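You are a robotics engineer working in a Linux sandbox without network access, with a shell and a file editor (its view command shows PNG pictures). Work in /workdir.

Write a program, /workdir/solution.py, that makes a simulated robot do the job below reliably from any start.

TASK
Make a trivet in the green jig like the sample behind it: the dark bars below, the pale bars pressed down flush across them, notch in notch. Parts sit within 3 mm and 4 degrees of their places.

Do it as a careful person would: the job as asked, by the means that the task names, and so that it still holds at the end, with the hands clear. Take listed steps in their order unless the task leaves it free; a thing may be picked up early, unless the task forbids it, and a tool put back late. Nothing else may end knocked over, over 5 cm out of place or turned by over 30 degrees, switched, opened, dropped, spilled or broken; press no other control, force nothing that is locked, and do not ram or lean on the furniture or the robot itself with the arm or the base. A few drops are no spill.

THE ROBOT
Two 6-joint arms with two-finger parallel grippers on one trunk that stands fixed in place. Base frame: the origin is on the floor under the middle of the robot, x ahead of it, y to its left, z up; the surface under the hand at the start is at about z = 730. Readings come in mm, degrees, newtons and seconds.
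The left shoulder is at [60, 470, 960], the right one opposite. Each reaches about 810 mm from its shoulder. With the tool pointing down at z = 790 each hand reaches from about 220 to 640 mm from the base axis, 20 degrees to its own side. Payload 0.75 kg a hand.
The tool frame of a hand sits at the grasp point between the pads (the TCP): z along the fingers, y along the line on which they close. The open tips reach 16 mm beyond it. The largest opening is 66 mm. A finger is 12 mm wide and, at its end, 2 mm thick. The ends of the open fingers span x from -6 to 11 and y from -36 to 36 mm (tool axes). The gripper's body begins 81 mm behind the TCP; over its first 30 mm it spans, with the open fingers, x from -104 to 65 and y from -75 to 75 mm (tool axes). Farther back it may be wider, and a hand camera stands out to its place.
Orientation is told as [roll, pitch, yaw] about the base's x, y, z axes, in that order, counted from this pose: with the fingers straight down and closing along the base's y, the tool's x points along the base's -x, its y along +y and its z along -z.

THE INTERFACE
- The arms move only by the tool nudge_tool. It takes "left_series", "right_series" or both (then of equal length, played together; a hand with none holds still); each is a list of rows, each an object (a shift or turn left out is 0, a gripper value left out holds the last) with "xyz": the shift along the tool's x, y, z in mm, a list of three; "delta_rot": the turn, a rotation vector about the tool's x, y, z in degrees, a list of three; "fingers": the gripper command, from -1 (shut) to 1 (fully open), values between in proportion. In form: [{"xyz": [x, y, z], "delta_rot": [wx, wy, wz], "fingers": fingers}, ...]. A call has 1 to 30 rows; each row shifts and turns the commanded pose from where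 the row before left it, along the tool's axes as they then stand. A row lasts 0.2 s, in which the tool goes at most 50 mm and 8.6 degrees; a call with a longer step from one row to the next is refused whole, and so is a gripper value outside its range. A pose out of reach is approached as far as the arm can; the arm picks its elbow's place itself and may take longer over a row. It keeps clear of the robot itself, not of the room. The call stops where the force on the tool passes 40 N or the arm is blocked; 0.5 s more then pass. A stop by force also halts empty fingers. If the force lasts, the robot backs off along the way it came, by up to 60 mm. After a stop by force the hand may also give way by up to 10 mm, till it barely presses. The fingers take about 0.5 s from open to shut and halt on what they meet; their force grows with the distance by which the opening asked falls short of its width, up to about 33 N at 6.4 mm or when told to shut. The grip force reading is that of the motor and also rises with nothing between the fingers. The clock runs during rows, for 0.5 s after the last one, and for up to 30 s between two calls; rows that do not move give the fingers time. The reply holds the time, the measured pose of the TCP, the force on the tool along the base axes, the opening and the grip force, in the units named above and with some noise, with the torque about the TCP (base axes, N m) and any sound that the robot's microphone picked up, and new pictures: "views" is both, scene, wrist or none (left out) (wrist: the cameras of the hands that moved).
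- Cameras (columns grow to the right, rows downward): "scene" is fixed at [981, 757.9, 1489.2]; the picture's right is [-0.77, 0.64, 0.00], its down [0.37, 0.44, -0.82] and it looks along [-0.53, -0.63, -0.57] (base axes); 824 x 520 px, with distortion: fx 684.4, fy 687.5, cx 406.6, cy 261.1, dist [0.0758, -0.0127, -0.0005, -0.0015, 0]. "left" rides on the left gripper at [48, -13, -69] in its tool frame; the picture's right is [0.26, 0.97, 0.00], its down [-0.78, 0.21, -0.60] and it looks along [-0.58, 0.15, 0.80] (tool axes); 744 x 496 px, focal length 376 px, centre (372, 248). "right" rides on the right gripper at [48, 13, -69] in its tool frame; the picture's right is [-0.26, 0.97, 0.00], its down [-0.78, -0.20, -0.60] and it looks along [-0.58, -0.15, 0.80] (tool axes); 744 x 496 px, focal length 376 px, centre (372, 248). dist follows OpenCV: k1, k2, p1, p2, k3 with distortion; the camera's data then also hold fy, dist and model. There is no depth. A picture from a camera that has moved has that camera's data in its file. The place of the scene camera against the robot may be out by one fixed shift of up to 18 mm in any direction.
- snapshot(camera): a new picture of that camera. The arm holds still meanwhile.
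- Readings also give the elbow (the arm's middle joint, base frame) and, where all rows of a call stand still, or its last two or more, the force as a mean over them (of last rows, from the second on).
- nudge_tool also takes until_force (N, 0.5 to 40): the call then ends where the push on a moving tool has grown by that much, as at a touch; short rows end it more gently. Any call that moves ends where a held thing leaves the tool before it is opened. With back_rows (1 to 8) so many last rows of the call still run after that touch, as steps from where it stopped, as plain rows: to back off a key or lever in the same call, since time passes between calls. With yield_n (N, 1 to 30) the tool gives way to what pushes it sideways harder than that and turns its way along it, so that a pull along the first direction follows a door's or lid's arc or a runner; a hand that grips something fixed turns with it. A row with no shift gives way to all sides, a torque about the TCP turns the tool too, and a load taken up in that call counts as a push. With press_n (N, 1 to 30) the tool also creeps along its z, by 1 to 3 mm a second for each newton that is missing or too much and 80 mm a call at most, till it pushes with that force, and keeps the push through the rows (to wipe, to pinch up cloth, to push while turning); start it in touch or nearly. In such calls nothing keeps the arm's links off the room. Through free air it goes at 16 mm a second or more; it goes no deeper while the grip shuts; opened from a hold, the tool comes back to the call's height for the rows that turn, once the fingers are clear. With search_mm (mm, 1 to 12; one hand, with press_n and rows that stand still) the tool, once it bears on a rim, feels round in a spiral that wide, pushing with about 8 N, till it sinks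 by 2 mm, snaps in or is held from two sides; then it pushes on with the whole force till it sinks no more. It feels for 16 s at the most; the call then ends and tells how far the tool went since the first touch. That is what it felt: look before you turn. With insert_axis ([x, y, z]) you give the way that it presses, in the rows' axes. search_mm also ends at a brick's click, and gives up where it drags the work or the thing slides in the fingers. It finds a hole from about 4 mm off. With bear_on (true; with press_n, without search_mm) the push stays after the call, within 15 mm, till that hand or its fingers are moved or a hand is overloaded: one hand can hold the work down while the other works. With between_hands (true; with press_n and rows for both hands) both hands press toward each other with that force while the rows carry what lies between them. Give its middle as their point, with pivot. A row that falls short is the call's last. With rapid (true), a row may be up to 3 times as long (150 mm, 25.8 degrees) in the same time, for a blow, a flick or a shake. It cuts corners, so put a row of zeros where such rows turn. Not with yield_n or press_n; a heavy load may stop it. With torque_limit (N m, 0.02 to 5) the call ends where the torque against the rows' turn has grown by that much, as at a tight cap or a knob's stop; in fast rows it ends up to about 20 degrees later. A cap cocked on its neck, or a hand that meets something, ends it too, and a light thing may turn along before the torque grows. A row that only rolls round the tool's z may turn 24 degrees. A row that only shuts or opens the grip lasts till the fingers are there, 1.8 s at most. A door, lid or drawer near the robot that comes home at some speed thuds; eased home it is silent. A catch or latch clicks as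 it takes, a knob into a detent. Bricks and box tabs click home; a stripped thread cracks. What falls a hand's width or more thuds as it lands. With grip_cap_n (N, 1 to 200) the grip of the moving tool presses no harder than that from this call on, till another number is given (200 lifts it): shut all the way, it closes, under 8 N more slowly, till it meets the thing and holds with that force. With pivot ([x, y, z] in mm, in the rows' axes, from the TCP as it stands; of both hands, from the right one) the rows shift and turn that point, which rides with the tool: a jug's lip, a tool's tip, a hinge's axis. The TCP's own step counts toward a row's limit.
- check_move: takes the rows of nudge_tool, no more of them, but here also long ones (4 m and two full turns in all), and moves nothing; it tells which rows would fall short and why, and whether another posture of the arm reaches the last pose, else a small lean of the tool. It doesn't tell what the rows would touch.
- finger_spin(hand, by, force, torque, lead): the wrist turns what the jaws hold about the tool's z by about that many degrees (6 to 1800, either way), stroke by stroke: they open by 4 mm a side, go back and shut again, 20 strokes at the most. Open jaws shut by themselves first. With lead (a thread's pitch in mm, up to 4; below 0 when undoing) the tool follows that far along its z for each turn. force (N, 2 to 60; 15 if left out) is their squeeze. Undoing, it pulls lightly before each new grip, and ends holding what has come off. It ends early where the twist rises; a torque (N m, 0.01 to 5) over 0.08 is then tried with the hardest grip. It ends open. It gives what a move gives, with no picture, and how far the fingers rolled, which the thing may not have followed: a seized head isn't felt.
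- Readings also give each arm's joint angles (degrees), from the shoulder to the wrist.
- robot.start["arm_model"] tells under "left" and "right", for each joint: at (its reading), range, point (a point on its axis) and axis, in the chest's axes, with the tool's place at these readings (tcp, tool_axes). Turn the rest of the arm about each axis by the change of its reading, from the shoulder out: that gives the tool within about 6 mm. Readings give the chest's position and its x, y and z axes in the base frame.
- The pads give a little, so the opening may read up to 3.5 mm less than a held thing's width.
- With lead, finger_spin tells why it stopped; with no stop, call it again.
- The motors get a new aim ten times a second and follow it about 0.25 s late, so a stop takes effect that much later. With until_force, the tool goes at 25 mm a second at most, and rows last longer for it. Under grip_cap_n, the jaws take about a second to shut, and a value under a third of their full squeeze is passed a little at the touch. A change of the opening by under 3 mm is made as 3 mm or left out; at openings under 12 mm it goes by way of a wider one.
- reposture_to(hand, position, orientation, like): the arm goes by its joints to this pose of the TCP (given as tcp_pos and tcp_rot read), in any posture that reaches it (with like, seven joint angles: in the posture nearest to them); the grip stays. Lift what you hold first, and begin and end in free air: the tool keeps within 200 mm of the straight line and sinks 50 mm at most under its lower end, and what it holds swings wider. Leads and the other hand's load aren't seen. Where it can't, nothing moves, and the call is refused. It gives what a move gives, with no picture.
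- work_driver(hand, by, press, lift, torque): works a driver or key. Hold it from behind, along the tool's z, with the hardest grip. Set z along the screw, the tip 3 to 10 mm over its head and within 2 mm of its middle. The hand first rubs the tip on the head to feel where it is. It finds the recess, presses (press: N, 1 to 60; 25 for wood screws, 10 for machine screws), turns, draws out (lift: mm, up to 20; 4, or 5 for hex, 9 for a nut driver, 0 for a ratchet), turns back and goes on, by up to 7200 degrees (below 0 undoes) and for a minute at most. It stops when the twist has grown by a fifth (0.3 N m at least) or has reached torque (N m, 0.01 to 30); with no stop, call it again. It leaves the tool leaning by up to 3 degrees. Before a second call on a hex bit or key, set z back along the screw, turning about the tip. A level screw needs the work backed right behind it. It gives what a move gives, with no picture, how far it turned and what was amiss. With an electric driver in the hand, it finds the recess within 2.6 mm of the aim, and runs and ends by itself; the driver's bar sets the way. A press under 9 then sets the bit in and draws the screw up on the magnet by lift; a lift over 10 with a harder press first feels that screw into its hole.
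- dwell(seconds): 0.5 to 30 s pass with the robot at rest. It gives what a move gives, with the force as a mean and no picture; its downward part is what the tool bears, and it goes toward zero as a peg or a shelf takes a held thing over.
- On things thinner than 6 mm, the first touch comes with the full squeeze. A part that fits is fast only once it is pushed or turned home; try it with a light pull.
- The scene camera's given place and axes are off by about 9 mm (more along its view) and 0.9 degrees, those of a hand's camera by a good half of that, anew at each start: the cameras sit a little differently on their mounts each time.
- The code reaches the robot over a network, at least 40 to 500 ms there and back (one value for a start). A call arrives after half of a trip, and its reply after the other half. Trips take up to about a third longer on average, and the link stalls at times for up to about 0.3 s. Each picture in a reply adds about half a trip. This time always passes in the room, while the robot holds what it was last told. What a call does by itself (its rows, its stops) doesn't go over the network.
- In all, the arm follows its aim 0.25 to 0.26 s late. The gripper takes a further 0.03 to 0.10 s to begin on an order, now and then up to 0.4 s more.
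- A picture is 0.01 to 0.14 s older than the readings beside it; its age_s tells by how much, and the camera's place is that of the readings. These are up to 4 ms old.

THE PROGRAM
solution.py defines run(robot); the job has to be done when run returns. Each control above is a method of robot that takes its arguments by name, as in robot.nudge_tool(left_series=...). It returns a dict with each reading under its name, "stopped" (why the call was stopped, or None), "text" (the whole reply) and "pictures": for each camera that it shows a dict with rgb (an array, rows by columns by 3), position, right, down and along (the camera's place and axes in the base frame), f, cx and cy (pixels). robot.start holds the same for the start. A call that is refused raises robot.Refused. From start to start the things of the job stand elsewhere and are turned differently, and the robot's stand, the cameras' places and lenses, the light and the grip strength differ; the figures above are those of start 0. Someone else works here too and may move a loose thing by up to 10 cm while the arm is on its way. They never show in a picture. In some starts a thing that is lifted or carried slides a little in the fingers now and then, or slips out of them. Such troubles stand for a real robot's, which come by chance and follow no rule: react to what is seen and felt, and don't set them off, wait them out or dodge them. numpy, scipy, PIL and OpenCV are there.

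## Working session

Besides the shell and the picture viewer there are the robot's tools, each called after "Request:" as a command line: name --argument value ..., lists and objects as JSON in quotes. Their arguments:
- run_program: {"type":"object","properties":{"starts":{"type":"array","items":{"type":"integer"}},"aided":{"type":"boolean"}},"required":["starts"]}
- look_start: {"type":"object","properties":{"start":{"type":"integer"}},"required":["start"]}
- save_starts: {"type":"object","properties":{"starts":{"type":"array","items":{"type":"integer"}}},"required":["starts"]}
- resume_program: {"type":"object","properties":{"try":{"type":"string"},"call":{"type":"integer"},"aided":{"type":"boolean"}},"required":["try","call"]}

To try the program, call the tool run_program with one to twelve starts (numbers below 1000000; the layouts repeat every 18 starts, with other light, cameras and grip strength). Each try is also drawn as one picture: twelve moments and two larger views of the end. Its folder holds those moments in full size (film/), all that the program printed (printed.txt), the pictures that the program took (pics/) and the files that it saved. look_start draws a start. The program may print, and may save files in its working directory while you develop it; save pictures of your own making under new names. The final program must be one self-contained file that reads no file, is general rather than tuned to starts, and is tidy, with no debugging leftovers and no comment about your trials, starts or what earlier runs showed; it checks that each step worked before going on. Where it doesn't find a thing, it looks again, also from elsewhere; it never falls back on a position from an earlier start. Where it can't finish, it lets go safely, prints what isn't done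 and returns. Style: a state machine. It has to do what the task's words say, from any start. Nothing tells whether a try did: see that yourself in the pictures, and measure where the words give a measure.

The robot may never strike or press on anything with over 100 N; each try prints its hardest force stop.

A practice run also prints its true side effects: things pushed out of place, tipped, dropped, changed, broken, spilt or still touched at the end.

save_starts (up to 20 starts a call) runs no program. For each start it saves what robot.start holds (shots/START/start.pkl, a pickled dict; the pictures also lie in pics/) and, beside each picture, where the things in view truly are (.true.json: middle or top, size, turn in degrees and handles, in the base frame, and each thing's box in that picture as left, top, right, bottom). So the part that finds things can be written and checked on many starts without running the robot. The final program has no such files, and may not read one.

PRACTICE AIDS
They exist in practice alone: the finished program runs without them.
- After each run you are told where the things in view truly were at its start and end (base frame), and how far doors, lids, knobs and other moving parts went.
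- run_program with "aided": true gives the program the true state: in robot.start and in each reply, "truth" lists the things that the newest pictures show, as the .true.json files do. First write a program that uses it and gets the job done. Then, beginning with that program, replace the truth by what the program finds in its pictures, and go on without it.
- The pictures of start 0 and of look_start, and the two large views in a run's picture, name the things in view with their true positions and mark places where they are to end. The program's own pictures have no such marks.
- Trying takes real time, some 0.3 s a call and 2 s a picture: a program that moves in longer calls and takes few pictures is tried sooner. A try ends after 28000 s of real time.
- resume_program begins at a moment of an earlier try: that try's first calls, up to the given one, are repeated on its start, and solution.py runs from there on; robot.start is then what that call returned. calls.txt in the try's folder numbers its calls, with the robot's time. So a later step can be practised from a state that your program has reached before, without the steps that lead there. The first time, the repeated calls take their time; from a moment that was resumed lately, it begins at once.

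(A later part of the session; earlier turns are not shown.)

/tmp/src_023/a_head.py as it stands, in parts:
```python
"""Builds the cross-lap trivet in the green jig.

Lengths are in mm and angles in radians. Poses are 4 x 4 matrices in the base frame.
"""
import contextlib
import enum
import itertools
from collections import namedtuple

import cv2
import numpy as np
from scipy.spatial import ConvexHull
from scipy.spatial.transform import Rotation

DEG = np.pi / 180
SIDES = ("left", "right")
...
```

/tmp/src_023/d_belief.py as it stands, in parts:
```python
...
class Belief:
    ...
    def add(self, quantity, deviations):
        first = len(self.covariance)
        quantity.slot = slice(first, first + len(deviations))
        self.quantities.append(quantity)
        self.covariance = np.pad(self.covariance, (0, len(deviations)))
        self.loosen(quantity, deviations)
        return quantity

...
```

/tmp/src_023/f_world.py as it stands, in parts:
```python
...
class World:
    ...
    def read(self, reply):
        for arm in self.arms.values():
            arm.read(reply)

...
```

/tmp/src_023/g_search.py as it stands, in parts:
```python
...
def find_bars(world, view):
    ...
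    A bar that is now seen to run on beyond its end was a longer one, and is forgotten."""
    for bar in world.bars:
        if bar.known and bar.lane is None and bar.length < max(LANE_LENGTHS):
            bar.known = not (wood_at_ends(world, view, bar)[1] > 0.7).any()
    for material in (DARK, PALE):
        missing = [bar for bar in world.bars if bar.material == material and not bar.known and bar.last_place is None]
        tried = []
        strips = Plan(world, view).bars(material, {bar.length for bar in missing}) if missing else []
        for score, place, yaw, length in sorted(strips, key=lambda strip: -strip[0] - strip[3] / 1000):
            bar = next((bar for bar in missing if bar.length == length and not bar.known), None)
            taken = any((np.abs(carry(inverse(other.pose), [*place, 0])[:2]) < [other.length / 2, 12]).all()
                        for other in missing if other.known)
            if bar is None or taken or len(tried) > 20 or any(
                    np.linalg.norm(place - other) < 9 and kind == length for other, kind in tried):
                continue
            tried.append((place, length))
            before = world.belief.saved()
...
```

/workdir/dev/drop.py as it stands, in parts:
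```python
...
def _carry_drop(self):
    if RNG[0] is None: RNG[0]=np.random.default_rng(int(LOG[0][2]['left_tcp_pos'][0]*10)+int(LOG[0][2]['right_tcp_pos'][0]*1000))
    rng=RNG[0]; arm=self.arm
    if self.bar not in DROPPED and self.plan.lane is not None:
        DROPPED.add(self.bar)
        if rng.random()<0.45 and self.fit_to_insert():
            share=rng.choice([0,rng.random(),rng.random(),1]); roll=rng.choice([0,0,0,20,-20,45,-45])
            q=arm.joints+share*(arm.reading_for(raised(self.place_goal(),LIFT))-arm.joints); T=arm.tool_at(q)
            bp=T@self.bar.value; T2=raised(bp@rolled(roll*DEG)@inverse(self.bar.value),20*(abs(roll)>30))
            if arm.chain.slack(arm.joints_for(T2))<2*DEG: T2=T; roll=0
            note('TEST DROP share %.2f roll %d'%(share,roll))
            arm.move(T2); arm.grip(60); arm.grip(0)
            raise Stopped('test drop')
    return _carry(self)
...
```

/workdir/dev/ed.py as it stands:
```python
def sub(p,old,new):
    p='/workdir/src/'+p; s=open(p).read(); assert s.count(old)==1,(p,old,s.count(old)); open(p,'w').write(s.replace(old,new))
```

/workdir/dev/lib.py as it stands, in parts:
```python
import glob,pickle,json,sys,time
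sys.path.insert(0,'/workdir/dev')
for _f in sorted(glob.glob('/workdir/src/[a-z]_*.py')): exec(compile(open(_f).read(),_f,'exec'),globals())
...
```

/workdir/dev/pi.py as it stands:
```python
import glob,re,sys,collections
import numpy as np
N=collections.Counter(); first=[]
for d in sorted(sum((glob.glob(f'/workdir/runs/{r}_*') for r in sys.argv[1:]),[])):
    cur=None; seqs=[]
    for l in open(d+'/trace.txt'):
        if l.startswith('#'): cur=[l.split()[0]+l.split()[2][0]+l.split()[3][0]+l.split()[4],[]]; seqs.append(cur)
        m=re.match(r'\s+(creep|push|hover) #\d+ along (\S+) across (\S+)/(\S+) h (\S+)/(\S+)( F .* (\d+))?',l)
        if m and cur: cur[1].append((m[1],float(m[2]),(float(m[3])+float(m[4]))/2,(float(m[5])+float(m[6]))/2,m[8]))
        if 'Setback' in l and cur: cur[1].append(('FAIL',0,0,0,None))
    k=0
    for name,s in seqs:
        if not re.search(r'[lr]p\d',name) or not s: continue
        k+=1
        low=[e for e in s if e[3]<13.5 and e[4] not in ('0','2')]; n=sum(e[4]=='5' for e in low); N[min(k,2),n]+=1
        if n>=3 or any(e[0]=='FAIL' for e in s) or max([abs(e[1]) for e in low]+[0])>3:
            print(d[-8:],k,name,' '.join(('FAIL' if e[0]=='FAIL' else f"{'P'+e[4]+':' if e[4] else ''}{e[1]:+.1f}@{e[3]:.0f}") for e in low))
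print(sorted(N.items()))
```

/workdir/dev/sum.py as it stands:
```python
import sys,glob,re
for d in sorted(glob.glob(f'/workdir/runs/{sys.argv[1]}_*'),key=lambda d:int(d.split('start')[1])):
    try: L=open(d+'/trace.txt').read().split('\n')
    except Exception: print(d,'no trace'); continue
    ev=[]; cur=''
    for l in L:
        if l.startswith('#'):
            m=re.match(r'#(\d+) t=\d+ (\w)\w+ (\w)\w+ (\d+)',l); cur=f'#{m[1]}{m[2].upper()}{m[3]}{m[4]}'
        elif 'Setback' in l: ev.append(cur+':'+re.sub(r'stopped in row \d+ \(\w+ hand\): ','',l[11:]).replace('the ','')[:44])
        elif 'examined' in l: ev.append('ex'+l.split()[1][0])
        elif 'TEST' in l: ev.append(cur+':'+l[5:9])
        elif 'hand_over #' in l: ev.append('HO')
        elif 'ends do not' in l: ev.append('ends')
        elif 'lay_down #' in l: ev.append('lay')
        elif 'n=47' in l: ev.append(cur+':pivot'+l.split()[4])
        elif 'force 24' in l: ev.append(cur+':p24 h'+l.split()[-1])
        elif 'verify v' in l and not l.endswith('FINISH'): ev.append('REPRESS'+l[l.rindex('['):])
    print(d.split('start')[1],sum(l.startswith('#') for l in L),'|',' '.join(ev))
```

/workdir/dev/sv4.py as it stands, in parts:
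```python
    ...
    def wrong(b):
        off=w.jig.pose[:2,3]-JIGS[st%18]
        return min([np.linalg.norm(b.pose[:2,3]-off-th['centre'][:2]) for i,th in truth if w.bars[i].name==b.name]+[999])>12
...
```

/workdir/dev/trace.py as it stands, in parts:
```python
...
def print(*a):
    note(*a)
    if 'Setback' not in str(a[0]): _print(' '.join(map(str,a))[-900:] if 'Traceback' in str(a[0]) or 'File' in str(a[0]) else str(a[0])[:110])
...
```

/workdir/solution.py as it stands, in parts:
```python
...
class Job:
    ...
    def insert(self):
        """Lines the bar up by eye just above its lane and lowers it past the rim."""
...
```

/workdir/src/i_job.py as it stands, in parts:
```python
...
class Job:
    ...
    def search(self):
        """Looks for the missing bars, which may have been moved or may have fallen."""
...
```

Request:
run_program --starts '[324,325,326,327,328,329,330,331,332,333,334,335]'

```text
start 324: the program ran to its end; ended at 705 s after 377 calls; force stops 0; side effects: none; picture: runs/024_start324/film.png
truly, at the start (base frame, mm): long trivet bar middle [484.0, 120.0, 739.0], turned -4.0 degrees; medium trivet bar middle [549.0, 51.0, 739.0], turned 0.0 degrees; medium trivet bar middle [524.0, 180.0, 739.0], turned 12.0 degrees; short trivet bar middle [245.0, 53.0, 739.0], turned -95.0 degrees; short trivet bar middle [295.0, 142.0, 739.0], turned -93.0 degrees; long trivet bar middle [478.0, -305.0, 739.0], turned -2.0 degrees; medium trivet bar middle [538.0, -258.0, 739.0], turned 175.0 degrees; medium trivet bar middle [488.0, -369.0, 739.0], turned -2.0 degrees; short trivet bar middle [262.0, -335.0, 739.0], turned -81.0 degrees; short trivet bar middle [321.0, -344.0, 739.0], turned -101.0 degrees
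truly, at the end (base frame, mm): long trivet bar middle [419.0, -91.0, 751.0], turned 0.0 degrees; medium trivet bar middle [419.0, -129.0, 751.0], turned 0.0 degrees; medium trivet bar middle [419.0, -53.0, 751.0], turned 0.0 degrees; short trivet bar middle [419.0, -167.0, 751.0], turned 0.0 degrees; short trivet bar middle [419.0, -15.0, 751.0], turned 180.0 degrees; long trivet bar middle [420.0, -90.0, 751.0], turned 90.0 degrees; medium trivet bar middle [458.0, -91.0, 751.0], turned -90.0 degrees; medium trivet bar middle [382.0, -90.0, 751.0], turned 90.0 degrees; short trivet bar middle [344.0, -91.0, 751.0], turned -90.0 degrees; short trivet bar middle [495.0, -91.0, 751.0], turned 90.0 degrees; tea light middle [510.0, 397.0, 738.0], turned -90.0 degrees
setbacks 0 calls 378 clock 704.8 real 1059 cpu 58

start 325: the program ran to its end; ended at 837 s after 384 calls; force stops 0; side effects: none; picture: runs/024_start325/film.png
truly, at the start (base frame, mm): long trivet bar middle [554.0, 111.0, 739.0], turned -1.0 degrees; medium trivet bar middle [524.0, 55.0, 739.0], turned 4.0 degrees; medium trivet bar middle [547.0, 181.0, 739.0], turned -10.0 degrees; short trivet bar middle [297.0, 38.0, 739.0], turned -100.0 degrees; short trivet bar middle [370.0, 160.0, 739.0], turned -90.0 degrees; long trivet bar middle [537.0, -286.0, 739.0], turned -1.0 degrees; medium trivet bar middle [540.0, -236.0, 739.0], turned 4.0 degrees; medium trivet bar middle [594.0, -362.0, 739.0], turned 1.0 degrees; short trivet bar middle [309.0, -245.0, 739.0], turned -78.0 degrees; short trivet bar middle [385.0, -303.0, 739.0], turned 95.0 degrees; sample trivet middle [740.0, -90.0, 739.0], turned -90.0 degrees
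truly, at the end (base frame, mm): long trivet bar middle [469.0, -91.0, 751.0], turned 180.0 degrees; medium trivet bar middle [469.0, -53.0, 751.0], turned 0.0 degrees; medium trivet bar middle [469.0, -129.0, 751.0], turned 180.0 degrees; short trivet bar middle [470.0, -166.0, 751.0], turned -180.0 degrees; short trivet bar middle [470.0, -14.0, 751.0], turned 0.0 degrees; long trivet bar middle [470.0, -90.0, 751.0], turned 90.0 degrees; medium trivet bar middle [508.0, -90.0, 751.0], turned 90.0 degrees; medium trivet bar middle [432.0, -90.0, 751.0], turned 90.0 degrees; short trivet bar middle [394.0, -91.0, 751.0], turned -90.0 degrees; short trivet bar middle [545.0, -91.0, 751.0], turned -90.0 degrees; burner cup middle [560.0, 475.0, 739.0], turned -90.0 degrees; tea light middle [560.0, 397.0, 738.0], turned -90.0 degrees
setbacks 0 calls 385 clock 836.9 real 1145 cpu 58

start 326: the program ran to its end; ended at 811 s after 409 calls; force stops 0; side effects: none; picture: runs/024_start326/film.png
truly, at the start (base frame, mm): long trivet bar middle [607.0, 272.0, 739.0], turned 1.0 degrees; medium trivet bar middle [558.0, 227.0, 739.0], turned 1.0 degrees; medium trivet bar middle [536.0, 354.0, 739.0], turned -32.0 degrees; short trivet bar middle [377.0, 257.0, 739.0], turned -93.0 degrees; short trivet bar middle [422.0, 279.0, 739.0], turned -93.0 degrees; long trivet bar middle [561.0, -153.0, 739.0], turned -4.0 degrees; medium trivet bar middle [557.0, -101.0, 739.0], turned -8.0 degrees; medium trivet bar middle [605.0, -212.0, 739.0], turned -3.0 degrees; short trivet bar middle [336.0, -126.0, 739.0], turned -95.0 degrees; short trivet bar middle [397.0, -156.0, 739.0], turned -69.0 degrees; tea light middle [610.0, 547.0,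 738.0], turned -90.0 degrees
truly, at the end (base frame, mm): long trivet bar middle [519.0, 60.0, 751.0], turned 0.0 degrees; medium trivet bar middle [520.0, 22.0, 751.0], turned 0.0 degrees; medium trivet bar middle [519.0, 98.0, 751.0], turned 0.0 degrees; short trivet bar middle [520.0, 136.0, 751.0], turned 0.0 degrees; short trivet bar middle [520.0, -16.0, 751.0], turned 180.0 degrees; long trivet bar middle [520.0, 60.0, 751.0], turned 90.0 degrees; medium trivet bar middle [482.0, 60.0, 751.0], turned 90.0 degrees; medium trivet bar middle [557.0, 61.0, 751.0], turned -90.0 degrees; short trivet bar middle [444.0, 60.0, 751.0], turned -90.0 degrees; short trivet bar middle [596.0, 60.0, 751.0], turned -90.0 degrees; tea light middle [610.0, 547.0, 738.0], turned -90.0 degrees; burner cup middle [610.0, 625.0, 739.0], turned -90.0 degrees; fondue fork middle [624.0, 710.0, 818.0], turned -90.0 degrees
setbacks 0 calls 410 clock 810.5 real 1138 cpu 62

start 327: the program ran to its end; ended at 941 s after 455 calls; force stops 0; side effects: none; picture: runs/024_start327/film.png
truly, at the start (base frame, mm): long trivet bar middle [534.0, 150.0, 739.0], turned 1.0 degrees; medium trivet bar middle [495.0, 107.0, 739.0], turned 2.0 degrees; medium trivet bar middle [610.0, 231.0, 739.0], turned -27.0 degrees; short trivet bar middle [293.0, 98.0, 739.0], turned -74.0 degrees; short trivet bar middle [361.0, 218.0, 739.0], turned -87.0 degrees; long trivet bar middle [501.0, -240.0, 739.0], turned -1.0 degrees; medium trivet bar middle [561.0, -189.0, 739.0], turned 3.0 degrees; medium trivet bar middle [526.0, -283.0, 739.0], turned -2.0 degrees; short trivet bar middle [315.0, -228.0, 739.0], turned -91.0 degrees; short trivet bar middle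 [369.0, -254.0, 739.0], turned -89.0 degrees; tea light middle [560.0, 447.0, 738.0], turned -90.0 degrees; sample sign middle [740.0, 155.0, 750.0], turned -90.0 degrees
truly, at the end (base frame, mm): long trivet bar middle [470.0, -41.0, 751.0], turned 0.0 degrees; medium trivet bar middle [470.0, -79.0, 751.0], turned 180.0 degrees; medium trivet bar middle [470.0, -3.0, 751.0], turned 0.0 degrees; short trivet bar middle [470.0, 35.0, 751.0], turned 0.0 degrees; short trivet bar middle [470.0, -117.0, 751.0], turned 180.0 degrees; long trivet bar middle [470.0, -41.0, 751.0], turned 90.0 degrees; medium trivet bar middle [508.0, -41.0, 751.0], turned 90.0 degrees; medium trivet bar middle [432.0, -40.0, 751.0], turned 90.0 degrees; short trivet bar middle [394.0, -41.0, 751.0], turned -90.0 degrees; short trivet bar middle [545.0, -41.0, 751.0], turned 90.0 degrees; fondue fork middle [574.0, 610.0, 818.0], turned -90.0 degrees; tea light middle [560.0, 447.0, 738.0], turned -90.0 degrees; burner cup middle [560.0, 525.0, 739.0], turned -90.0 degrees; fondue fork middle [618.0, 610.0, 818.0], turned -90.0 degrees; fondue fork middle [662.0, 610.0, 818.0], turned -90.0 degrees; fork holder middle [640.0, 610.0, 773.0], turned 0.0 degrees
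setbacks 2 calls 456 clock 940.6 real 1348 cpu 82

start 328: the program ran to its end; ended at 611 s after 351 calls; force stops 0; side effects: none; picture: runs/024_start328/film.png
truly, at the start (base frame, mm): long trivet bar middle [482.0, 72.0, 739.0], turned -1.0 degrees; medium trivet bar middle [550.0, 22.0, 739.0], turned 0.0 degrees; medium trivet bar middle [549.0, 135.0, 739.0], turned -9.0 degrees; short trivet bar middle [252.0, 28.0, 739.0], turned -81.0 degrees; short trivet bar middle [319.0, 83.0, 739.0], turned -94.0 degrees; long trivet bar middle [459.0, -341.0, 739.0], turned -2.0 degrees; medium trivet bar middle [541.0, -282.0, 739.0], turned 4.0 degrees; medium trivet bar middle [434.0, -401.0, 739.0], turned 6.0 degrees; short trivet bar middle [258.0, -295.0, 739.0], turned -78.0 degrees; short trivet bar middle [307.0, -397.0, 739.0], turned -93.0 degrees; sample trivet middle [690.0, -140.0, 739.0], turned -90.0 degrees
truly, at the end (base frame, mm): long trivet bar middle [419.0, -141.0, 751.0], turned 180.0 degrees; medium trivet bar middle [419.0, -179.0, 751.0], turned 180.0 degrees; medium trivet bar middle [420.0, -103.0, 751.0], turned 180.0 degrees; short trivet bar middle [420.0, -64.0, 751.0], turned 180.0 degrees; short trivet bar middle [420.0, -216.0, 751.0], turned 0.0 degrees; long trivet bar middle [420.0, -140.0, 751.0], turned 90.0 degrees; medium trivet bar middle [458.0, -140.0, 751.0], turned 90.0 degrees; medium trivet bar middle [382.0, -140.0, 751.0], turned 90.0 degrees; short trivet bar middle [496.0, -141.0, 751.0], turned -90.0 degrees; short trivet bar middle [344.0, -141.0, 751.0], turned -90.0 degrees; fondue fork middle [524.0, 510.0, 818.0], turned -90.0 degrees; fondue fork middle [568.0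, 510.0, 818.0], turned -90.0 degrees; burner cup middle [510.0, 425.0, 739.0], turned -90.0 degrees; tea light middle [510.0, 347.0, 738.0], turned -90.0 degrees; fondue fork middle [612.0, 510.0, 818.0], turned -90.0 degrees; fork holder middle [590.0, 510.0, 773.0], turned 0.0 degrees
setbacks 1 calls 352 clock 610.5 real 936 cpu 47

start 329: the program ran to its end; ended at 602 s after 365 calls; force stops 0; side effects: none; picture: runs/024_start329/film.png
truly, at the start (base frame, mm): long trivet bar middle [494.0, 59.0, 739.0], turned 4.0 degrees; medium trivet bar middle [537.0, 2.0, 739.0], turned -1.0 degrees; medium trivet bar middle [480.0, 161.0, 739.0], turned 28.0 degrees; short trivet bar middle [300.0, -16.0, 739.0], turned -87.0 degrees; short trivet bar middle [354.0, 69.0, 739.0], turned -88.0 degrees; long trivet bar middle [588.0, -343.0, 739.0], turned 2.0 degrees; medium trivet bar middle [482.0, -293.0, 739.0], turned 0.0 degrees; medium trivet bar middle [576.0, -413.0, 739.0], turned 3.0 degrees; short trivet bar middle [307.0, -274.0, 739.0], turned -95.0 degrees; short trivet bar middle [407.0, -378.0, 739.0], turned -75.0 degrees; tea light middle [560.0, 347.0, 738.0], turned -90.0 degrees
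truly, at the end (base frame, mm): long trivet bar middle [470.0, -140.0, 751.0], turned 0.0 degrees; medium trivet bar middle [470.0, -178.0, 751.0], turned 0.0 degrees; medium trivet bar middle [469.0, -102.0, 751.0], turned 180.0 degrees; short trivet bar middle [470.0, -216.0, 751.0], turned 180.0 degrees; short trivet bar middle [470.0, -64.0, 751.0], turned 180.0 degrees; long trivet bar middle [470.0, -140.0, 751.0], turned 90.0 degrees; medium trivet bar middle [507.0, -140.0, 751.0], turned 90.0 degrees; medium trivet bar middle [432.0, -140.0, 751.0], turned 90.0 degrees; short trivet bar middle [393.0, -140.0, 751.0], turned -90.0 degrees; short trivet bar middle [545.0, -141.0, 751.0], turned 90.0 degrees; fondue fork middle [574.0, 510.0, 818.0], turned -90.0 degrees; burner cup middle [560.0, 425.0, 739.0], turned -90.0 degrees; fondue fork middle [618.0, 510.0, 818.0], turned -90.0 degrees; tea light middle [560.0, 347.0, 738.0], turned -90.0 degrees; fondue fork middle [662.0, 510.0, 818.0], turned -90.0 degrees; fork holder middle [640.0, 510.0, 773.0], turned 0.0 degrees
setbacks 1 calls 366 clock 601.7 real 920 cpu 56

start 330: the program ran to its end; ended at 1055 s after 461 calls; force stops 0; side effects: none; picture: runs/024_start330/film.png
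truly, at the start (base frame, mm): long trivet bar middle [558.0, 157.0, 739.0], turned 4.0 degrees; medium trivet bar middle [505.0, 112.0, 739.0], turned -4.0 degrees; medium trivet bar middle [577.0, 215.0, 739.0], turned 13.0 degrees; short trivet bar middle [324.0, 110.0, 739.0], turned -94.0 degrees; short trivet bar middle [420.0, 222.0, 739.0], turned -91.0 degrees; long trivet bar middle [497.0, -244.0, 739.0], turned 2.0 degrees; medium trivet bar middle [558.0, -205.0, 739.0], turned 2.0 degrees; medium trivet bar middle [539.0, -323.0, 739.0], turned 16.0 degrees; short trivet bar middle [275.0, -188.0, 739.0], turned -88.0 degrees; short trivet bar middle [309.0, -179.0, 739.0], turned -92.0 degrees; tea light middle [560.0, 447.0, 738.0], turned -90.0 degrees; sample sign middle [740.0, 155.0, 750.0], turned -90.0 degrees
truly, at the end (base frame, mm): long trivet bar middle [469.0, -41.0, 751.0], turned 0.0 degrees; medium trivet bar middle [470.0, -3.0, 751.0], turned 0.0 degrees; medium trivet bar middle [469.0, -79.0, 751.0], turned 180.0 degrees; short trivet bar middle [470.0, 35.0, 751.0], turned 0.0 degrees; short trivet bar middle [470.0, -117.0, 751.0], turned 180.0 degrees; long trivet bar middle [470.0, -40.0, 751.0], turned 90.0 degrees; medium trivet bar middle [508.0, -41.0, 751.0], turned 90.0 degrees; medium trivet bar middle [432.0, -40.0, 751.0], turned 90.0 degrees; short trivet bar middle [394.0, -40.0, 751.0], turned -90.0 degrees; short trivet bar middle [545.0, -41.0, 751.0], turned 90.0 degrees; tea light middle [560.0, 447.0, 738.0], turned -90.0 degrees; burner cup middle [560.0, 525.0, 739.0], turned -90.0 degrees
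setbacks 3 calls 462 clock 1054.6 real 1425 cpu 84

start 331: the program ran to its end; ended at 683 s after 372 calls; force stops 0; side effects: none; picture: runs/024_start331/film.png
truly, at the start (base frame, mm): long trivet bar middle [517.0, 165.0, 739.0], turned 1.0 degrees; medium trivet bar middle [538.0, 125.0, 739.0], turned -1.0 degrees; medium trivet bar middle [489.0, 226.0, 739.0], turned -13.0 degrees; short trivet bar middle [299.0, 211.0, 739.0], turned -74.0 degrees; short trivet bar middle [368.0, 169.0, 739.0], turned -94.0 degrees; long trivet bar middle [522.0, -243.0, 739.0], turned -3.0 degrees; medium trivet bar middle [511.0, -189.0, 739.0], turned -4.0 degrees; medium trivet bar middle [506.0, -320.0, 739.0], turned -10.0 degrees; short trivet bar middle [301.0, -260.0, 739.0], turned -86.0 degrees; short trivet bar middle [360.0, -232.0, 739.0], turned -72.0 degrees
truly, at the end (base frame, mm): long trivet bar middle [470.0, -41.0, 751.0], turned 0.0 degrees; medium trivet bar middle [470.0, -79.0, 751.0], turned 180.0 degrees; medium trivet bar middle [470.0, -3.0, 751.0], turned 0.0 degrees; short trivet bar middle [470.0, 35.0, 751.0], turned 0.0 degrees; short trivet bar middle [470.0, -117.0, 751.0], turned 180.0 degrees; long trivet bar middle [470.0, -40.0, 751.0], turned 90.0 degrees; medium trivet bar middle [508.0, -41.0, 751.0], turned 90.0 degrees; medium trivet bar middle [432.0, -40.0, 751.0], turned 90.0 degrees; short trivet bar middle [546.0, -41.0, 751.0], turned 90.0 degrees; short trivet bar middle [394.0, -40.0, 751.0], turned -90.0 degrees; tea light middle [560.0, 447.0, 738.0], turned -90.0 degrees
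setbacks 0 calls 373 clock 682.5 real 1018 cpu 59

start 332: the program ran to its end; ended at 647 s after 365 calls; force stops 0; side effects: none; picture: runs/024_start332/film.png
truly, at the start (base frame, mm): long trivet bar middle [462.0, 212.0, 739.0], turned -7.0 degrees; medium trivet bar middle [527.0, 154.0, 739.0], turned -1.0 degrees; medium trivet bar middle [461.0, 277.0, 739.0], turned 5.0 degrees; short trivet bar middle [239.0, 176.0, 739.0], turned -86.0 degrees; short trivet bar middle [305.0, 235.0, 739.0], turned -87.0 degrees; long trivet bar middle [495.0, -188.0, 739.0], turned -4.0 degrees; medium trivet bar middle [546.0, -138.0, 739.0], turned -1.0 degrees; medium trivet bar middle [448.0, -263.0, 739.0], turned -6.0 degrees; short trivet bar middle [272.0, -249.0, 739.0], turned -97.0 degrees; short trivet bar middle [249.0, -99.0, 739.0], turned -98.0 degrees; tea light middle [510.0, 497.0, 738.0], turned -90.0 degrees; burner cup middle [510.0, 575.0, 739.0], turned -90.0 degrees; sample sign middle [690.0, 205.0, 750.0], turned -90.0 degrees; fondue fork middle [524.0, 660.0, 818.0], turned -90.0 degrees; fondue pot middle [670.0, 535.0, 765.0], turned 0.0 degrees; fondue fork middle [568.0, 660.0, 818.0], turned -90.0 degrees
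truly, at the end (base frame, mm): long trivet bar middle [420.0, 9.0, 751.0], turned 0.0 degrees; medium trivet bar middle [419.0, -29.0, 751.0], turned 0.0 degrees; medium trivet bar middle [420.0, 47.0, 751.0], turned 0.0 degrees; short trivet bar middle [420.0, -66.0, 751.0], turned -180.0 degrees; short trivet bar middle [420.0, 86.0, 751.0], turned 0.0 degrees; long trivet bar middle [420.0, 10.0, 751.0], turned 90.0 degrees; medium trivet bar middle [458.0, 10.0, 751.0], turned 90.0 degrees; medium trivet bar middle [382.0, 10.0, 751.0], turned 90.0 degrees; short trivet bar middle [344.0, 10.0, 751.0], turned -90.0 degrees; short trivet bar middle [495.0, 9.0, 751.0], turned 90.0 degrees; tea light middle [510.0, 497.0, 738.0], turned -90.0 degrees; fondue fork middle [524.0, 660.0, 818.0], turned -90.0 degrees; burner cup middle [510.0, 575.0, 739.0], turned -90.0 degrees; fondue fork middle [568.0, 660.0, 818.0], turned -90.0 degrees; fondue fork middle [612.0, 660.0, 818.0], turned -90.0 degrees; fondue pot middle [670.0, 535.0, 765.0], turned 0.0 degrees
setbacks 1 calls 366 clock 646.9 real 978 cpu 46

start 333: the program ran to its end; ended at 774 s after 413 calls; force stops 0; side effects: none; picture: runs/024_start333/film.png
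truly, at the start (base frame, mm): long trivet bar middle [496.0, 116.0, 739.0], turned 3.0 degrees; medium trivet bar middle [486.0, 76.0, 739.0], turned 0.0 degrees; medium trivet bar middle [524.0, 201.0, 739.0], turned 20.0 degrees; short trivet bar middle [295.0, 124.0, 739.0], turned 108.0 degrees; short trivet bar middle [353.0, 110.0, 739.0], turned -86.0 degrees; long trivet bar middle [491.0, -293.0, 739.0], turned 7.0 degrees; medium trivet bar middle [565.0, -232.0, 739.0], turned 4.0 degrees; medium trivet bar middle [503.0, -371.0, 739.0], turned -4.0 degrees; short trivet bar middle [301.0, -245.0, 739.0], turned -90.0 degrees; short trivet bar middle [351.0, -304.0, 739.0], turned -96.0 degrees; tea light middle [560.0, 397.0, 738.0], turned -90.0 degrees; burner cup middle [560.0, 475.0, 739.0], turned -90.0 degrees; sample sign middle [740.0, 105.0, 750.0], turned -90.0 degrees
truly, at the end (base frame, mm): long trivet bar middle [470.0, -91.0, 751.0], turned 180.0 degrees; medium trivet bar middle [470.0, -129.0, 751.0], turned -180.0 degrees; medium trivet bar middle [469.0, -53.0, 751.0], turned 0.0 degrees; short trivet bar middle [470.0, -167.0, 751.0], turned 180.0 degrees; short trivet bar middle [469.0, -15.0, 751.0], turned 180.0 degrees; long trivet bar middle [470.0, -90.0, 751.0], turned 90.0 degrees; medium trivet bar middle [508.0, -91.0, 751.0], turned 90.0 degrees; medium trivet bar middle [432.0, -91.0, 751.0], turned 90.0 degrees; short trivet bar middle [394.0, -91.0, 751.0], turned -90.0 degrees; short trivet bar middle [546.0, -91.0, 751.0], turned 91.0 degrees; fondue fork middle [574.0, 560.0, 818.0], turned -90.0 degrees; burner cup middle [560.0, 475.0, 739.0], turned -90.0 degrees; tea light middle [560.0, 397.0, 738.0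], turned -90.0 degrees; fork holder middle [640.0, 560.0, 773.0], turned 0.0 degrees
setbacks 1 calls 414 clock 774.3 real 1191 cpu 67

start 334: the program ran to its end; ended at 699 s after 366 calls; force stops 0; side effects: none; picture: runs/024_start334/film.png
truly, at the start (base frame, mm): long trivet bar middle [505.0, 225.0, 739.0], turned 0.0 degrees; medium trivet bar middle [493.0, 182.0, 739.0], turned -1.0 degrees; medium trivet bar middle [469.0, 262.0, 739.0], turned 1.0 degrees; short trivet bar middle [226.0, 242.0, 739.0], turned -93.0 degrees; short trivet bar middle [293.0, 225.0, 739.0], turned -69.0 degrees; long trivet bar middle [497.0, -180.0, 739.0], turned 0.0 degrees; medium trivet bar middle [467.0, -133.0, 739.0], turned 6.0 degrees; medium trivet bar middle [471.0, -283.0, 739.0], turned -6.0 degrees; short trivet bar middle [242.0, -156.0, 739.0], turned -81.0 degrees; short trivet bar middle [319.0, -183.0, 739.0], turned -118.0 degrees; tea light middle [510.0, 497.0, 738.0], turned -90.0 degrees; burner cup middle [510.0, 575.0, 739.0], turned -90.0 degrees; fondue pot middle [669.0, 535.0, 765.0], turned 0.0 degrees; fondue fork middle [524.0, 660.0, 818.0], turned -90.0 degrees; fondue fork middle [568.0, 660.0, 818.0], turned -90.0 degrees; sample sign middle [690.0, 205.0, 750.0], turned -90.0 degrees
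truly, at the end (base frame, mm): long trivet bar middle [420.0, 10.0, 751.0], turned 0.0 degrees; medium trivet bar middle [420.0, -28.0, 751.0], turned 0.0 degrees; medium trivet bar middle [420.0, 48.0, 751.0], turned 0.0 degrees; short trivet bar middle [420.0, -66.0, 751.0], turned 0.0 degrees; short trivet bar middle [420.0, 86.0, 751.0], turned 0.0 degrees; long trivet bar middle [420.0, 9.0, 751.0], turned 90.0 degrees; medium trivet bar middle [458.0, 9.0, 751.0], turned 90.0 degrees; medium trivet bar middle [382.0, 10.0, 751.0], turned 90.0 degrees; short trivet bar middle [495.0, 9.0, 751.0], turned -90.0 degrees; short trivet bar middle [344.0, 10.0, 751.0], turned -90.0 degrees; tea light middle [510.0, 497.0, 738.0], turned -90.0 degrees; fondue fork middle [524.0, 660.0, 818.0], turned -90.0 degrees; burner cup middle [510.0, 575.0, 739.0], turned -90.0 degrees; fondue fork middle [568.0, 660.0, 818.0], turned -90.0 degrees; fondue fork middle [612.0, 660.0, 818.0], turned -90.0 degrees; fondue pot middle [669.0, 535.0, 765.0], turned 0.0 degrees
setbacks 0 calls 367 clock 698.5 real 1038 cpu 52

start 335: the program ran to its end; ended at 869 s after 411 calls; force stops 0; side effects: none; picture: runs/024_start335/film.png
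truly, at the start (base frame, mm): long trivet bar middle [617.0, 163.0, 739.0], turned -7.0 degrees; medium trivet bar middle [579.0, 94.0, 739.0], turned 0.0 degrees; medium trivet bar middle [556.0, 255.0, 739.0], turned 15.0 degrees; short trivet bar middle [357.0, 189.0, 739.0], turned 71.0 degrees; short trivet bar middle [422.0, 168.0, 739.0], turned -88.0 degrees; long trivet bar middle [608.0, -255.0, 739.0], turned -3.0 degrees; medium trivet bar middle [576.0, -199.0, 739.0], turned 0.0 degrees; medium trivet bar middle [526.0, -340.0, 739.0], turned 0.0 degrees; short trivet bar middle [356.0, -245.0, 739.0], turned -93.0 degrees; short trivet bar middle [399.0, -295.0, 739.0], turned -93.0 degrees
truly, at the end (base frame, mm): long trivet bar middle [520.0, -40.0, 751.0], turned 0.0 degrees; medium trivet bar middle [520.0, -78.0, 751.0], turned 0.0 degrees; medium trivet bar middle [520.0, -2.0, 751.0], turned 0.0 degrees; short trivet bar middle [520.0, -116.0, 751.0], turned 0.0 degrees; short trivet bar middle [520.0, 36.0, 751.0], turned 0.0 degrees; long trivet bar middle [519.0, -40.0, 751.0], turned 90.0 degrees; medium trivet bar middle [558.0, -40.0, 751.0], turned 90.0 degrees; medium trivet bar middle [481.0, -40.0, 751.0], turned 90.0 degrees; short trivet bar middle [443.0, -40.0, 751.0], turned -90.0 degrees; short trivet bar middle [595.0, -41.0, 751.0], turned 90.0 degrees
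setbacks 0 calls 412 clock 868.8 real 1258 cpu 65
```

```bash
cd /workdir; dev/py dev/sum.py 024; python3 dev/pi.py 024; python3 dev/rx.py 024; grep -hE "^#|Setback|examined|inspect [\[(]|straighten|!call|search #" runs/024_start330/trace.txt | cut -c1-150 | tail -48
```

```text
324 13 | lay lay ends exT
325 14 | exT lay lay ends exT
326 13 | lay ends exT lay
327 15 | exT #89Ld218:CARRY: held thing left tool; commanded pose  exT #100Ld218:GRASP: held thing left tool; commanded pose  exT HO HO lay lay lay
328 12 | lay #211Rp218:GRASP: held thing left tool; commanded pose  exT
329 11 | lay #318Rp124:INSERT: bar rests on rim
330 17 | lay lay #202Rp190:GRASP: held thing left tool; commanded pose  exT #250Rp218:GRASP: held thing left tool; commanded pose  exT ends exT #363Rp124:CARRY: held thing left tool; commanded pose  exT HO lay
331 12 | lay exT
332 11 | #16Ld218:GRASP: held thing left tool; commanded pose  exT
333 14 | lay lay #211Rp190:PUSH_IN: bar did not go down exT ends exT
334 10 | 
335 13 | exT lay lay ends exT
start326 3 #269lp218 +1.1@13 +2.0@8 +3.6@10 +1.1@8 P5:+1.5@2
start328 2 #211rp218 FAIL
start329 5 #318rp124 FAIL -1.3@11 -1.3@10 -1.2@10 -0.9@5 P5:-1.2@1
start330 1 #202rp190 FAIL
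start330 3 #250rp218 FAIL
start330 7 #363rp124 FAIL
start332 5 #314rp124 -0.1@12 -1.6@9 -1.5@9 -1.3@9 P5:-1.6@9 -1.8@9 -2.2@9 -2.4@9 -2.3@9 P5:-2.7@9 -2.6@9 -2.5@9 -1.1@10 +1.4@8 P5:-0.2@1
start333 1 #211rp190 -0.8@13 +0.2@10 P5:+0.4@10 +0.5@9 +0.7@9 +0.6@9 +0.3@9 P5:-0.0@9 -0.0@9 +0.1@9 +0.2@9 +0.4@9 P5:+0.5@9 FAIL -0.7@12 -0.8@6 P5:-1.2@1
[((1, 0), 1), ((1, 1), 10), ((1, 4), 1), ((2, 0), 3), ((2, 1), 47), ((2, 2), 1), ((2, 3), 1)]
d c 4 dh pct [-0.9 -0.5 -0.1  0.2  0.3  0.4] |across| pct [0.3 0.5 0.6] |along| [0.4 1.  1.1]
d 5 37 dh pct [-1.  -0.2 -0.1  0.1  0.5  1.4] |across| pct [0.1 0.4 0.9] |along| [0.1 0.3 0.4]
d 10 19 dh pct [-2.6 -0.2  0.   0.1  0.3  0.6] |across| pct [0.1 0.4 0.4] |along| [0.2 0.4 0.7]
p 5 49 dh pct [-0.7 -0.2 -0.1  0.1  0.8  1.6] |across| pct [0.2 0.7 0.8] |along| [0.1 0.5 0.8]
p 10 11 dh pct [-0.7 -0.4 -0.1  0.   0.2  0.2] |across| pct [0.1 0.2 0.2] |along| [0.1 0.2 0.2]
   search #18 -> CHOOSE
#18 t=0 left dark 124 mm bar [324.  112.3 739. ] -> 4 cost 0.1 tilt -0 off -20 roll 0 lean 0
   inspect [ 0.2 -0.2] [-0.  1. -0.] -> PRESS
#49 t=150 left dark 190 mm bar [505.5 112.3 739. ] -> 3 cost 0.8 tilt -14 off -17 roll 0 lean 0
   inspect [0.7 0.6] [-0.  0. -0.] -> PRESS
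#78 t=200 left dark 218 mm bar [559.  156.8 739. ] -> 2 cost 2.6 tilt 32 off 12 roll 0 lean 0
   inspect [ 0.3 -0.2] [-0.  0. -0.] -> PRESS
#110 t=261 left dark 190 mm bar [579.8 214.9 739. ] -> [312.  12.] cost 4.1 tilt -0 off -20 roll 0 lean 0
   inspect ('table', True) [  0.  -0. -90.] -> CHOOSE
#126 t=296 right dark 190 mm bar [312.6  13.6 739. ] -> 1 cost 0.1 tilt -0 off -20 roll 0 lean 0
   inspect [ 0.6 -0.4] [ 0.  0. -0.] -> PRESS
#155 t=353 left dark 124 mm bar [421.9 222.8 739. ] -> [300. -12.] cost 4.1 tilt -0 off -20 roll 0 lean 0
   inspect ('table', True) [ 0.  0. 90.] -> CHOOSE
#172 t=387 right dark 124 mm bar [299.9 -10.3 739. ] -> 0 cost 0.1 tilt -0 off -20 roll 0 lean 0
   inspect [ 0.5 -0.6] [ 0.  0. -0.] -> PRESS
#202 t=446 right pale 190 mm bar [ 538.5 -323.7  739. ] -> 1 cost 0.0 tilt -0 off -20 roll 0 lean 0
   !call 210 stopped in row 5 (right hand): the held thing left the tool; the commanded pose is now the measured one []
Setback in GRASP: stopped in row 5 (right hand): the held thing left the tool; the commanded pose is now the measured one
   examined True [ 535.7 -325.5  739.1] [-0.  0. 13.]
   search #214 -> CHOOSE
#214 t=476 right pale 190 mm bar [ 535.7 -325.5  739. ] -> 1 cost 0.0 tilt -0 off -20 roll 0 lean 0
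   inspect [ 0.6 -0.4] [ 1.  0. 90.] -> PRESS
#250 t=539 right pale 218 mm bar [ 497.3 -243.7  739. ] -> 2 cost 0.1 tilt -0 off -20 roll 0 lean 0
   !call 257 stopped in row 5 (right hand): the held thing left the tool; the commanded pose is now the measured one []
Setback in GRASP: stopped in row 5 (right hand): the held thing left the tool; the commanded pose is now the measured one
   examined True [ 493.5 -242.8  738.9] [-0. -0.  1.]
   search #261 -> CHOOSE
#261 t=569 right pale 218 mm bar [ 493.5 -242.7  739. ] -> 2 cost 0.1 tilt -0 off -20 roll 0 lean 0
   inspect [ 0.6 -0.4] [ 0.  0. 90.] -> PRESS
#294 t=631 right pale 124 mm bar [ 309.6 -178.4  739. ] -> 0 cost 0.1 tilt -0 off -20 roll 0 lean 0
   examined True [ 309.6 -178.2  739. ] [-1.  0. 87.]
   search #301 -> CHOOSE
#301 t=658 right pale 124 mm bar [ 275.4 -187.3  739. ] -> 0 cost 0.1 tilt -0 off -20 roll 0 lean 0
   inspect [ 0.7 -0.9] [ 1. -0. 90.] -> PRESS
#331 t=711 right pale 190 mm bar [ 558.3 -205.4  739. ] -> 3 cost 0.8 tilt -14 off -17 roll 0 lean 0
   inspect [ 0.7 -0.5] [ 0. -0. 90.] -> PRESS
#363 t=769 right pale 124 mm bar [ 309.5 -178.5  739. ] -> 4 cost 1.6 tilt 24 off 15 roll 0 lean 0
   !call 371 stopped in row 8 (right hand): the held thing left the tool; the commanded pose is now the measured one []
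Setback in CARRY: stopped in row 8 (right hand): the held thing left the tool; the commanded pose is now the measured one
   examined True [317.8 -67.6 737.1] [93. -0. 82.]
   search #393 -> CHOOSE
#393 t=893 right pale 124 mm bar [317.7 -67.7 737. ] -> None cost 1.1 tilt -14 off -17 roll 0 lean None
   inspect ('table', True) [  0.   0. 180.] -> CHOOSE
#421 t=954 right pale 124 mm bar [395.5 122.6 739. ] -> 4 cost 5.2 tilt 14 off 52 roll -15 lean 0
   inspect [0.6 1.1] [ 0. -0. 90.] -> PRESS
```

```bash
cd /workdir; rm -rf /tmp/src_024; cp -r src /tmp/src_024; cat src/[a-z]_*.py > /tmp/final.py; python3 - <<'EOF'
import ast,re,collections
s=open('/tmp/final.py').read(); t=ast.parse(s)
print('lines',s.count('\n'),'long',[i+1 for i,l in enumerate(s.split('\n')) if len(l)>120],'trailing',[i+1 for i,l in enumerate(s.split('\n')) if l!=l.rstrip()])
words=collections.Counter(re.findall(r'\w+',s))
defs=set()
for n in ast.walk(t):
    if isinstance(n,(ast.FunctionDef,ast.ClassDef)): defs.add(n.name)
    if isinstance(n,ast.Name) and isinstance(n.ctx,ast.Store): defs.add(n.id)
    if isinstance(n,ast.Attribute) and isinstance(n.ctx,ast.Store): defs.add(n.attr)
    if isinstance(n,ast.alias): defs.add(n.asname or n.name)
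print('used once',[d for d in defs if words[d]<2])
for f in ast.walk(t):
    if isinstance(f,ast.FunctionDef):
        st={n.id for n in ast.walk(f) if isinstance(n,ast.Name) and isinstance(n.ctx,ast.Store)}|{a.arg for a in f.args.args}
        ld={n.id for n in ast.walk(f) if isinstance(n,ast.Name) and isinstance(n.ctx,ast.Load)}
        u=st-ld-{'_','self'}
        if u: print('unused in',f.name,u)
print([ (i+1,l) for i,l in enumerate(s.split('\n')) if re.search(r'\b(open\(|truth|aided|trial|debug|TODO|start \d)',l)])
print([m.start() for m in re.finditer(r'\n\n\n\n',s)])
for m in re.finditer(r'\n(.*)\n(.*)\n(.*)\n# -----',s): print(repr(m[1][:30]),repr(m[2]),repr(m[3]))
EOF
python3 -m pyflakes /tmp/final.py 2>&1 | head; python3 -m pycodestyle --max-line-length=120 /tmp/final.py 2>&1 | head; ls runs | sed 's/_start/ /' | awk '{a[$1]=a[$1]" "$2} END{for(k in a) print k,a[k]}' | sort | tail -14; ls runs/024_start330 | grep -v '^v'; for r in 015 016 018 019; do echo $r; grep -h -E "sabotage|Not done" runs/${r}_*/printed.txt | sort | uniq -c; done
```

```text
lines 2031 long [] trailing []
used once ['hand_over', 'lay_down', 'release', 'finish', 'approach', 'insert', 'choose', 'inspect', 'grasp', 'survey', 'push_in', 'recover', 'verify', 'straighten', 'press']
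unused in find_bars {'score'}
[]
[]
'CHEST_FRONT, CHEST_TOP = 174.0' '' ''
'    return np.r_[np.ones(3) * ' '' ''
'LINK_SOLID = Solid(HIDDEN, [bl' '' ''
'        return steps[best] + f' '' ''
'        self.arm, self.lane, s' '' ''
'    return np.maximum(points[:' '' ''
'        return self.refit([vie' '' ''
'    return agreement * (sum(en' '' ''
'    return best if np.isfinite' '' ''
python3.13: No module named pyflakes
python3.13: No module named pycodestyle
008  0 17 8
009  19 23 27
010  38 39 40 42 43 46 47 48 49 50 51 52
012  50 61 62 63 65 8
013  100 101 102 103 104 105 106 107 108 109 110 111
014  107 112 113 114 115 116 117 118 119 120 121 122
017  123 124 125 126 127 128 129 130 131 132 133 134
018  119 125 129 134
019  135 136 137 138 139 140 141 142 143 146 161 179
020  146 200 201 202 203 204 205 206 207 208 209 210
021  211 212 213 214 215 216 217 227 229 230 232 233
022  300 301 302 303 304 305 306 307 308 309 310 311
023  312 313 314 315 316 317 318 319 320 321 322 323
024  324 325 326 327 328 329 330 331 332 333 334 335
calls.txt
film
film.png
log.pkl
pics
printed.txt
solution.py
trace.txt
015
016
018
019
      1 Not done: the dark 124 mm bar is not in its place.
      1 Not done: the pale 124 mm bar is not in its place.
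      3 Not done: the pale 190 mm bar is not in its place.
      1 Not done: the pale 218 mm bar is not in its place.
      4 sabotage drop
      4 sabotage mis
      4 sabotage rollgrep: runs/015_*/printed.txt: No such file or directory
grep: runs/016_*/printed.txt: No such file or directory
```

```bash
cd /workdir; cat > /tmp/e4.py <<'EOF'
import sys; sys.path.insert(0,'/workdir/dev')
from ed import sub
sub('a_head.py', '''"""Builds the cross-lap trivet in the green jig.

Lengths''', '''"""Builds the cross-lap trivet in the green jig.

The arms are soft and their readings are off, so the work goes by eye: the outlines of the jig, the bars and the
fingers are matched to each picture, which corrects one shared estimate of where things are and of the errors of
the arms and the cameras.

Job, at the end of the file, is the state machine. After SURVEY it takes each bar, the dark ones first, through

    CHOOSE, APPROACH, GRASP, CARRY, INSERT, PUSH_IN, RELEASE, INSPECT, PRESS

and ends with VERIFY and FINISH. On the side, SEARCH finds a bar that is gone, LAY_DOWN sets one down for a new
grip or the other arm, HAND_OVER turns one that has fallen over, STRAIGHTEN rights one that sticks askew, and
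RECOVER follows any step that went wrong.

Lengths''')
sub('g_search.py', "for score, place, yaw, length in sorted(strips", "for _, place, yaw, length in sorted(strips")
EOF
python3 /tmp/e4.py; sed -i 's/rng.random()<0.45 and/rng.random()<0.3 and/; s/share=rng.choice(\[0,rng.random(),rng.random(),1\])/share=rng.choice([rng.random(),rng.random(),rng.random(),1])/' dev/drop.py; dev/mk dev/drop.py; grep -n "share=rng" solution.py | cut -c1-120
```

```text
2184:            share=rng.choice([rng.random(),rng.random(),rng.random(),1]); roll=rng.choice([0,0,0,20,-20,45,-45])
```

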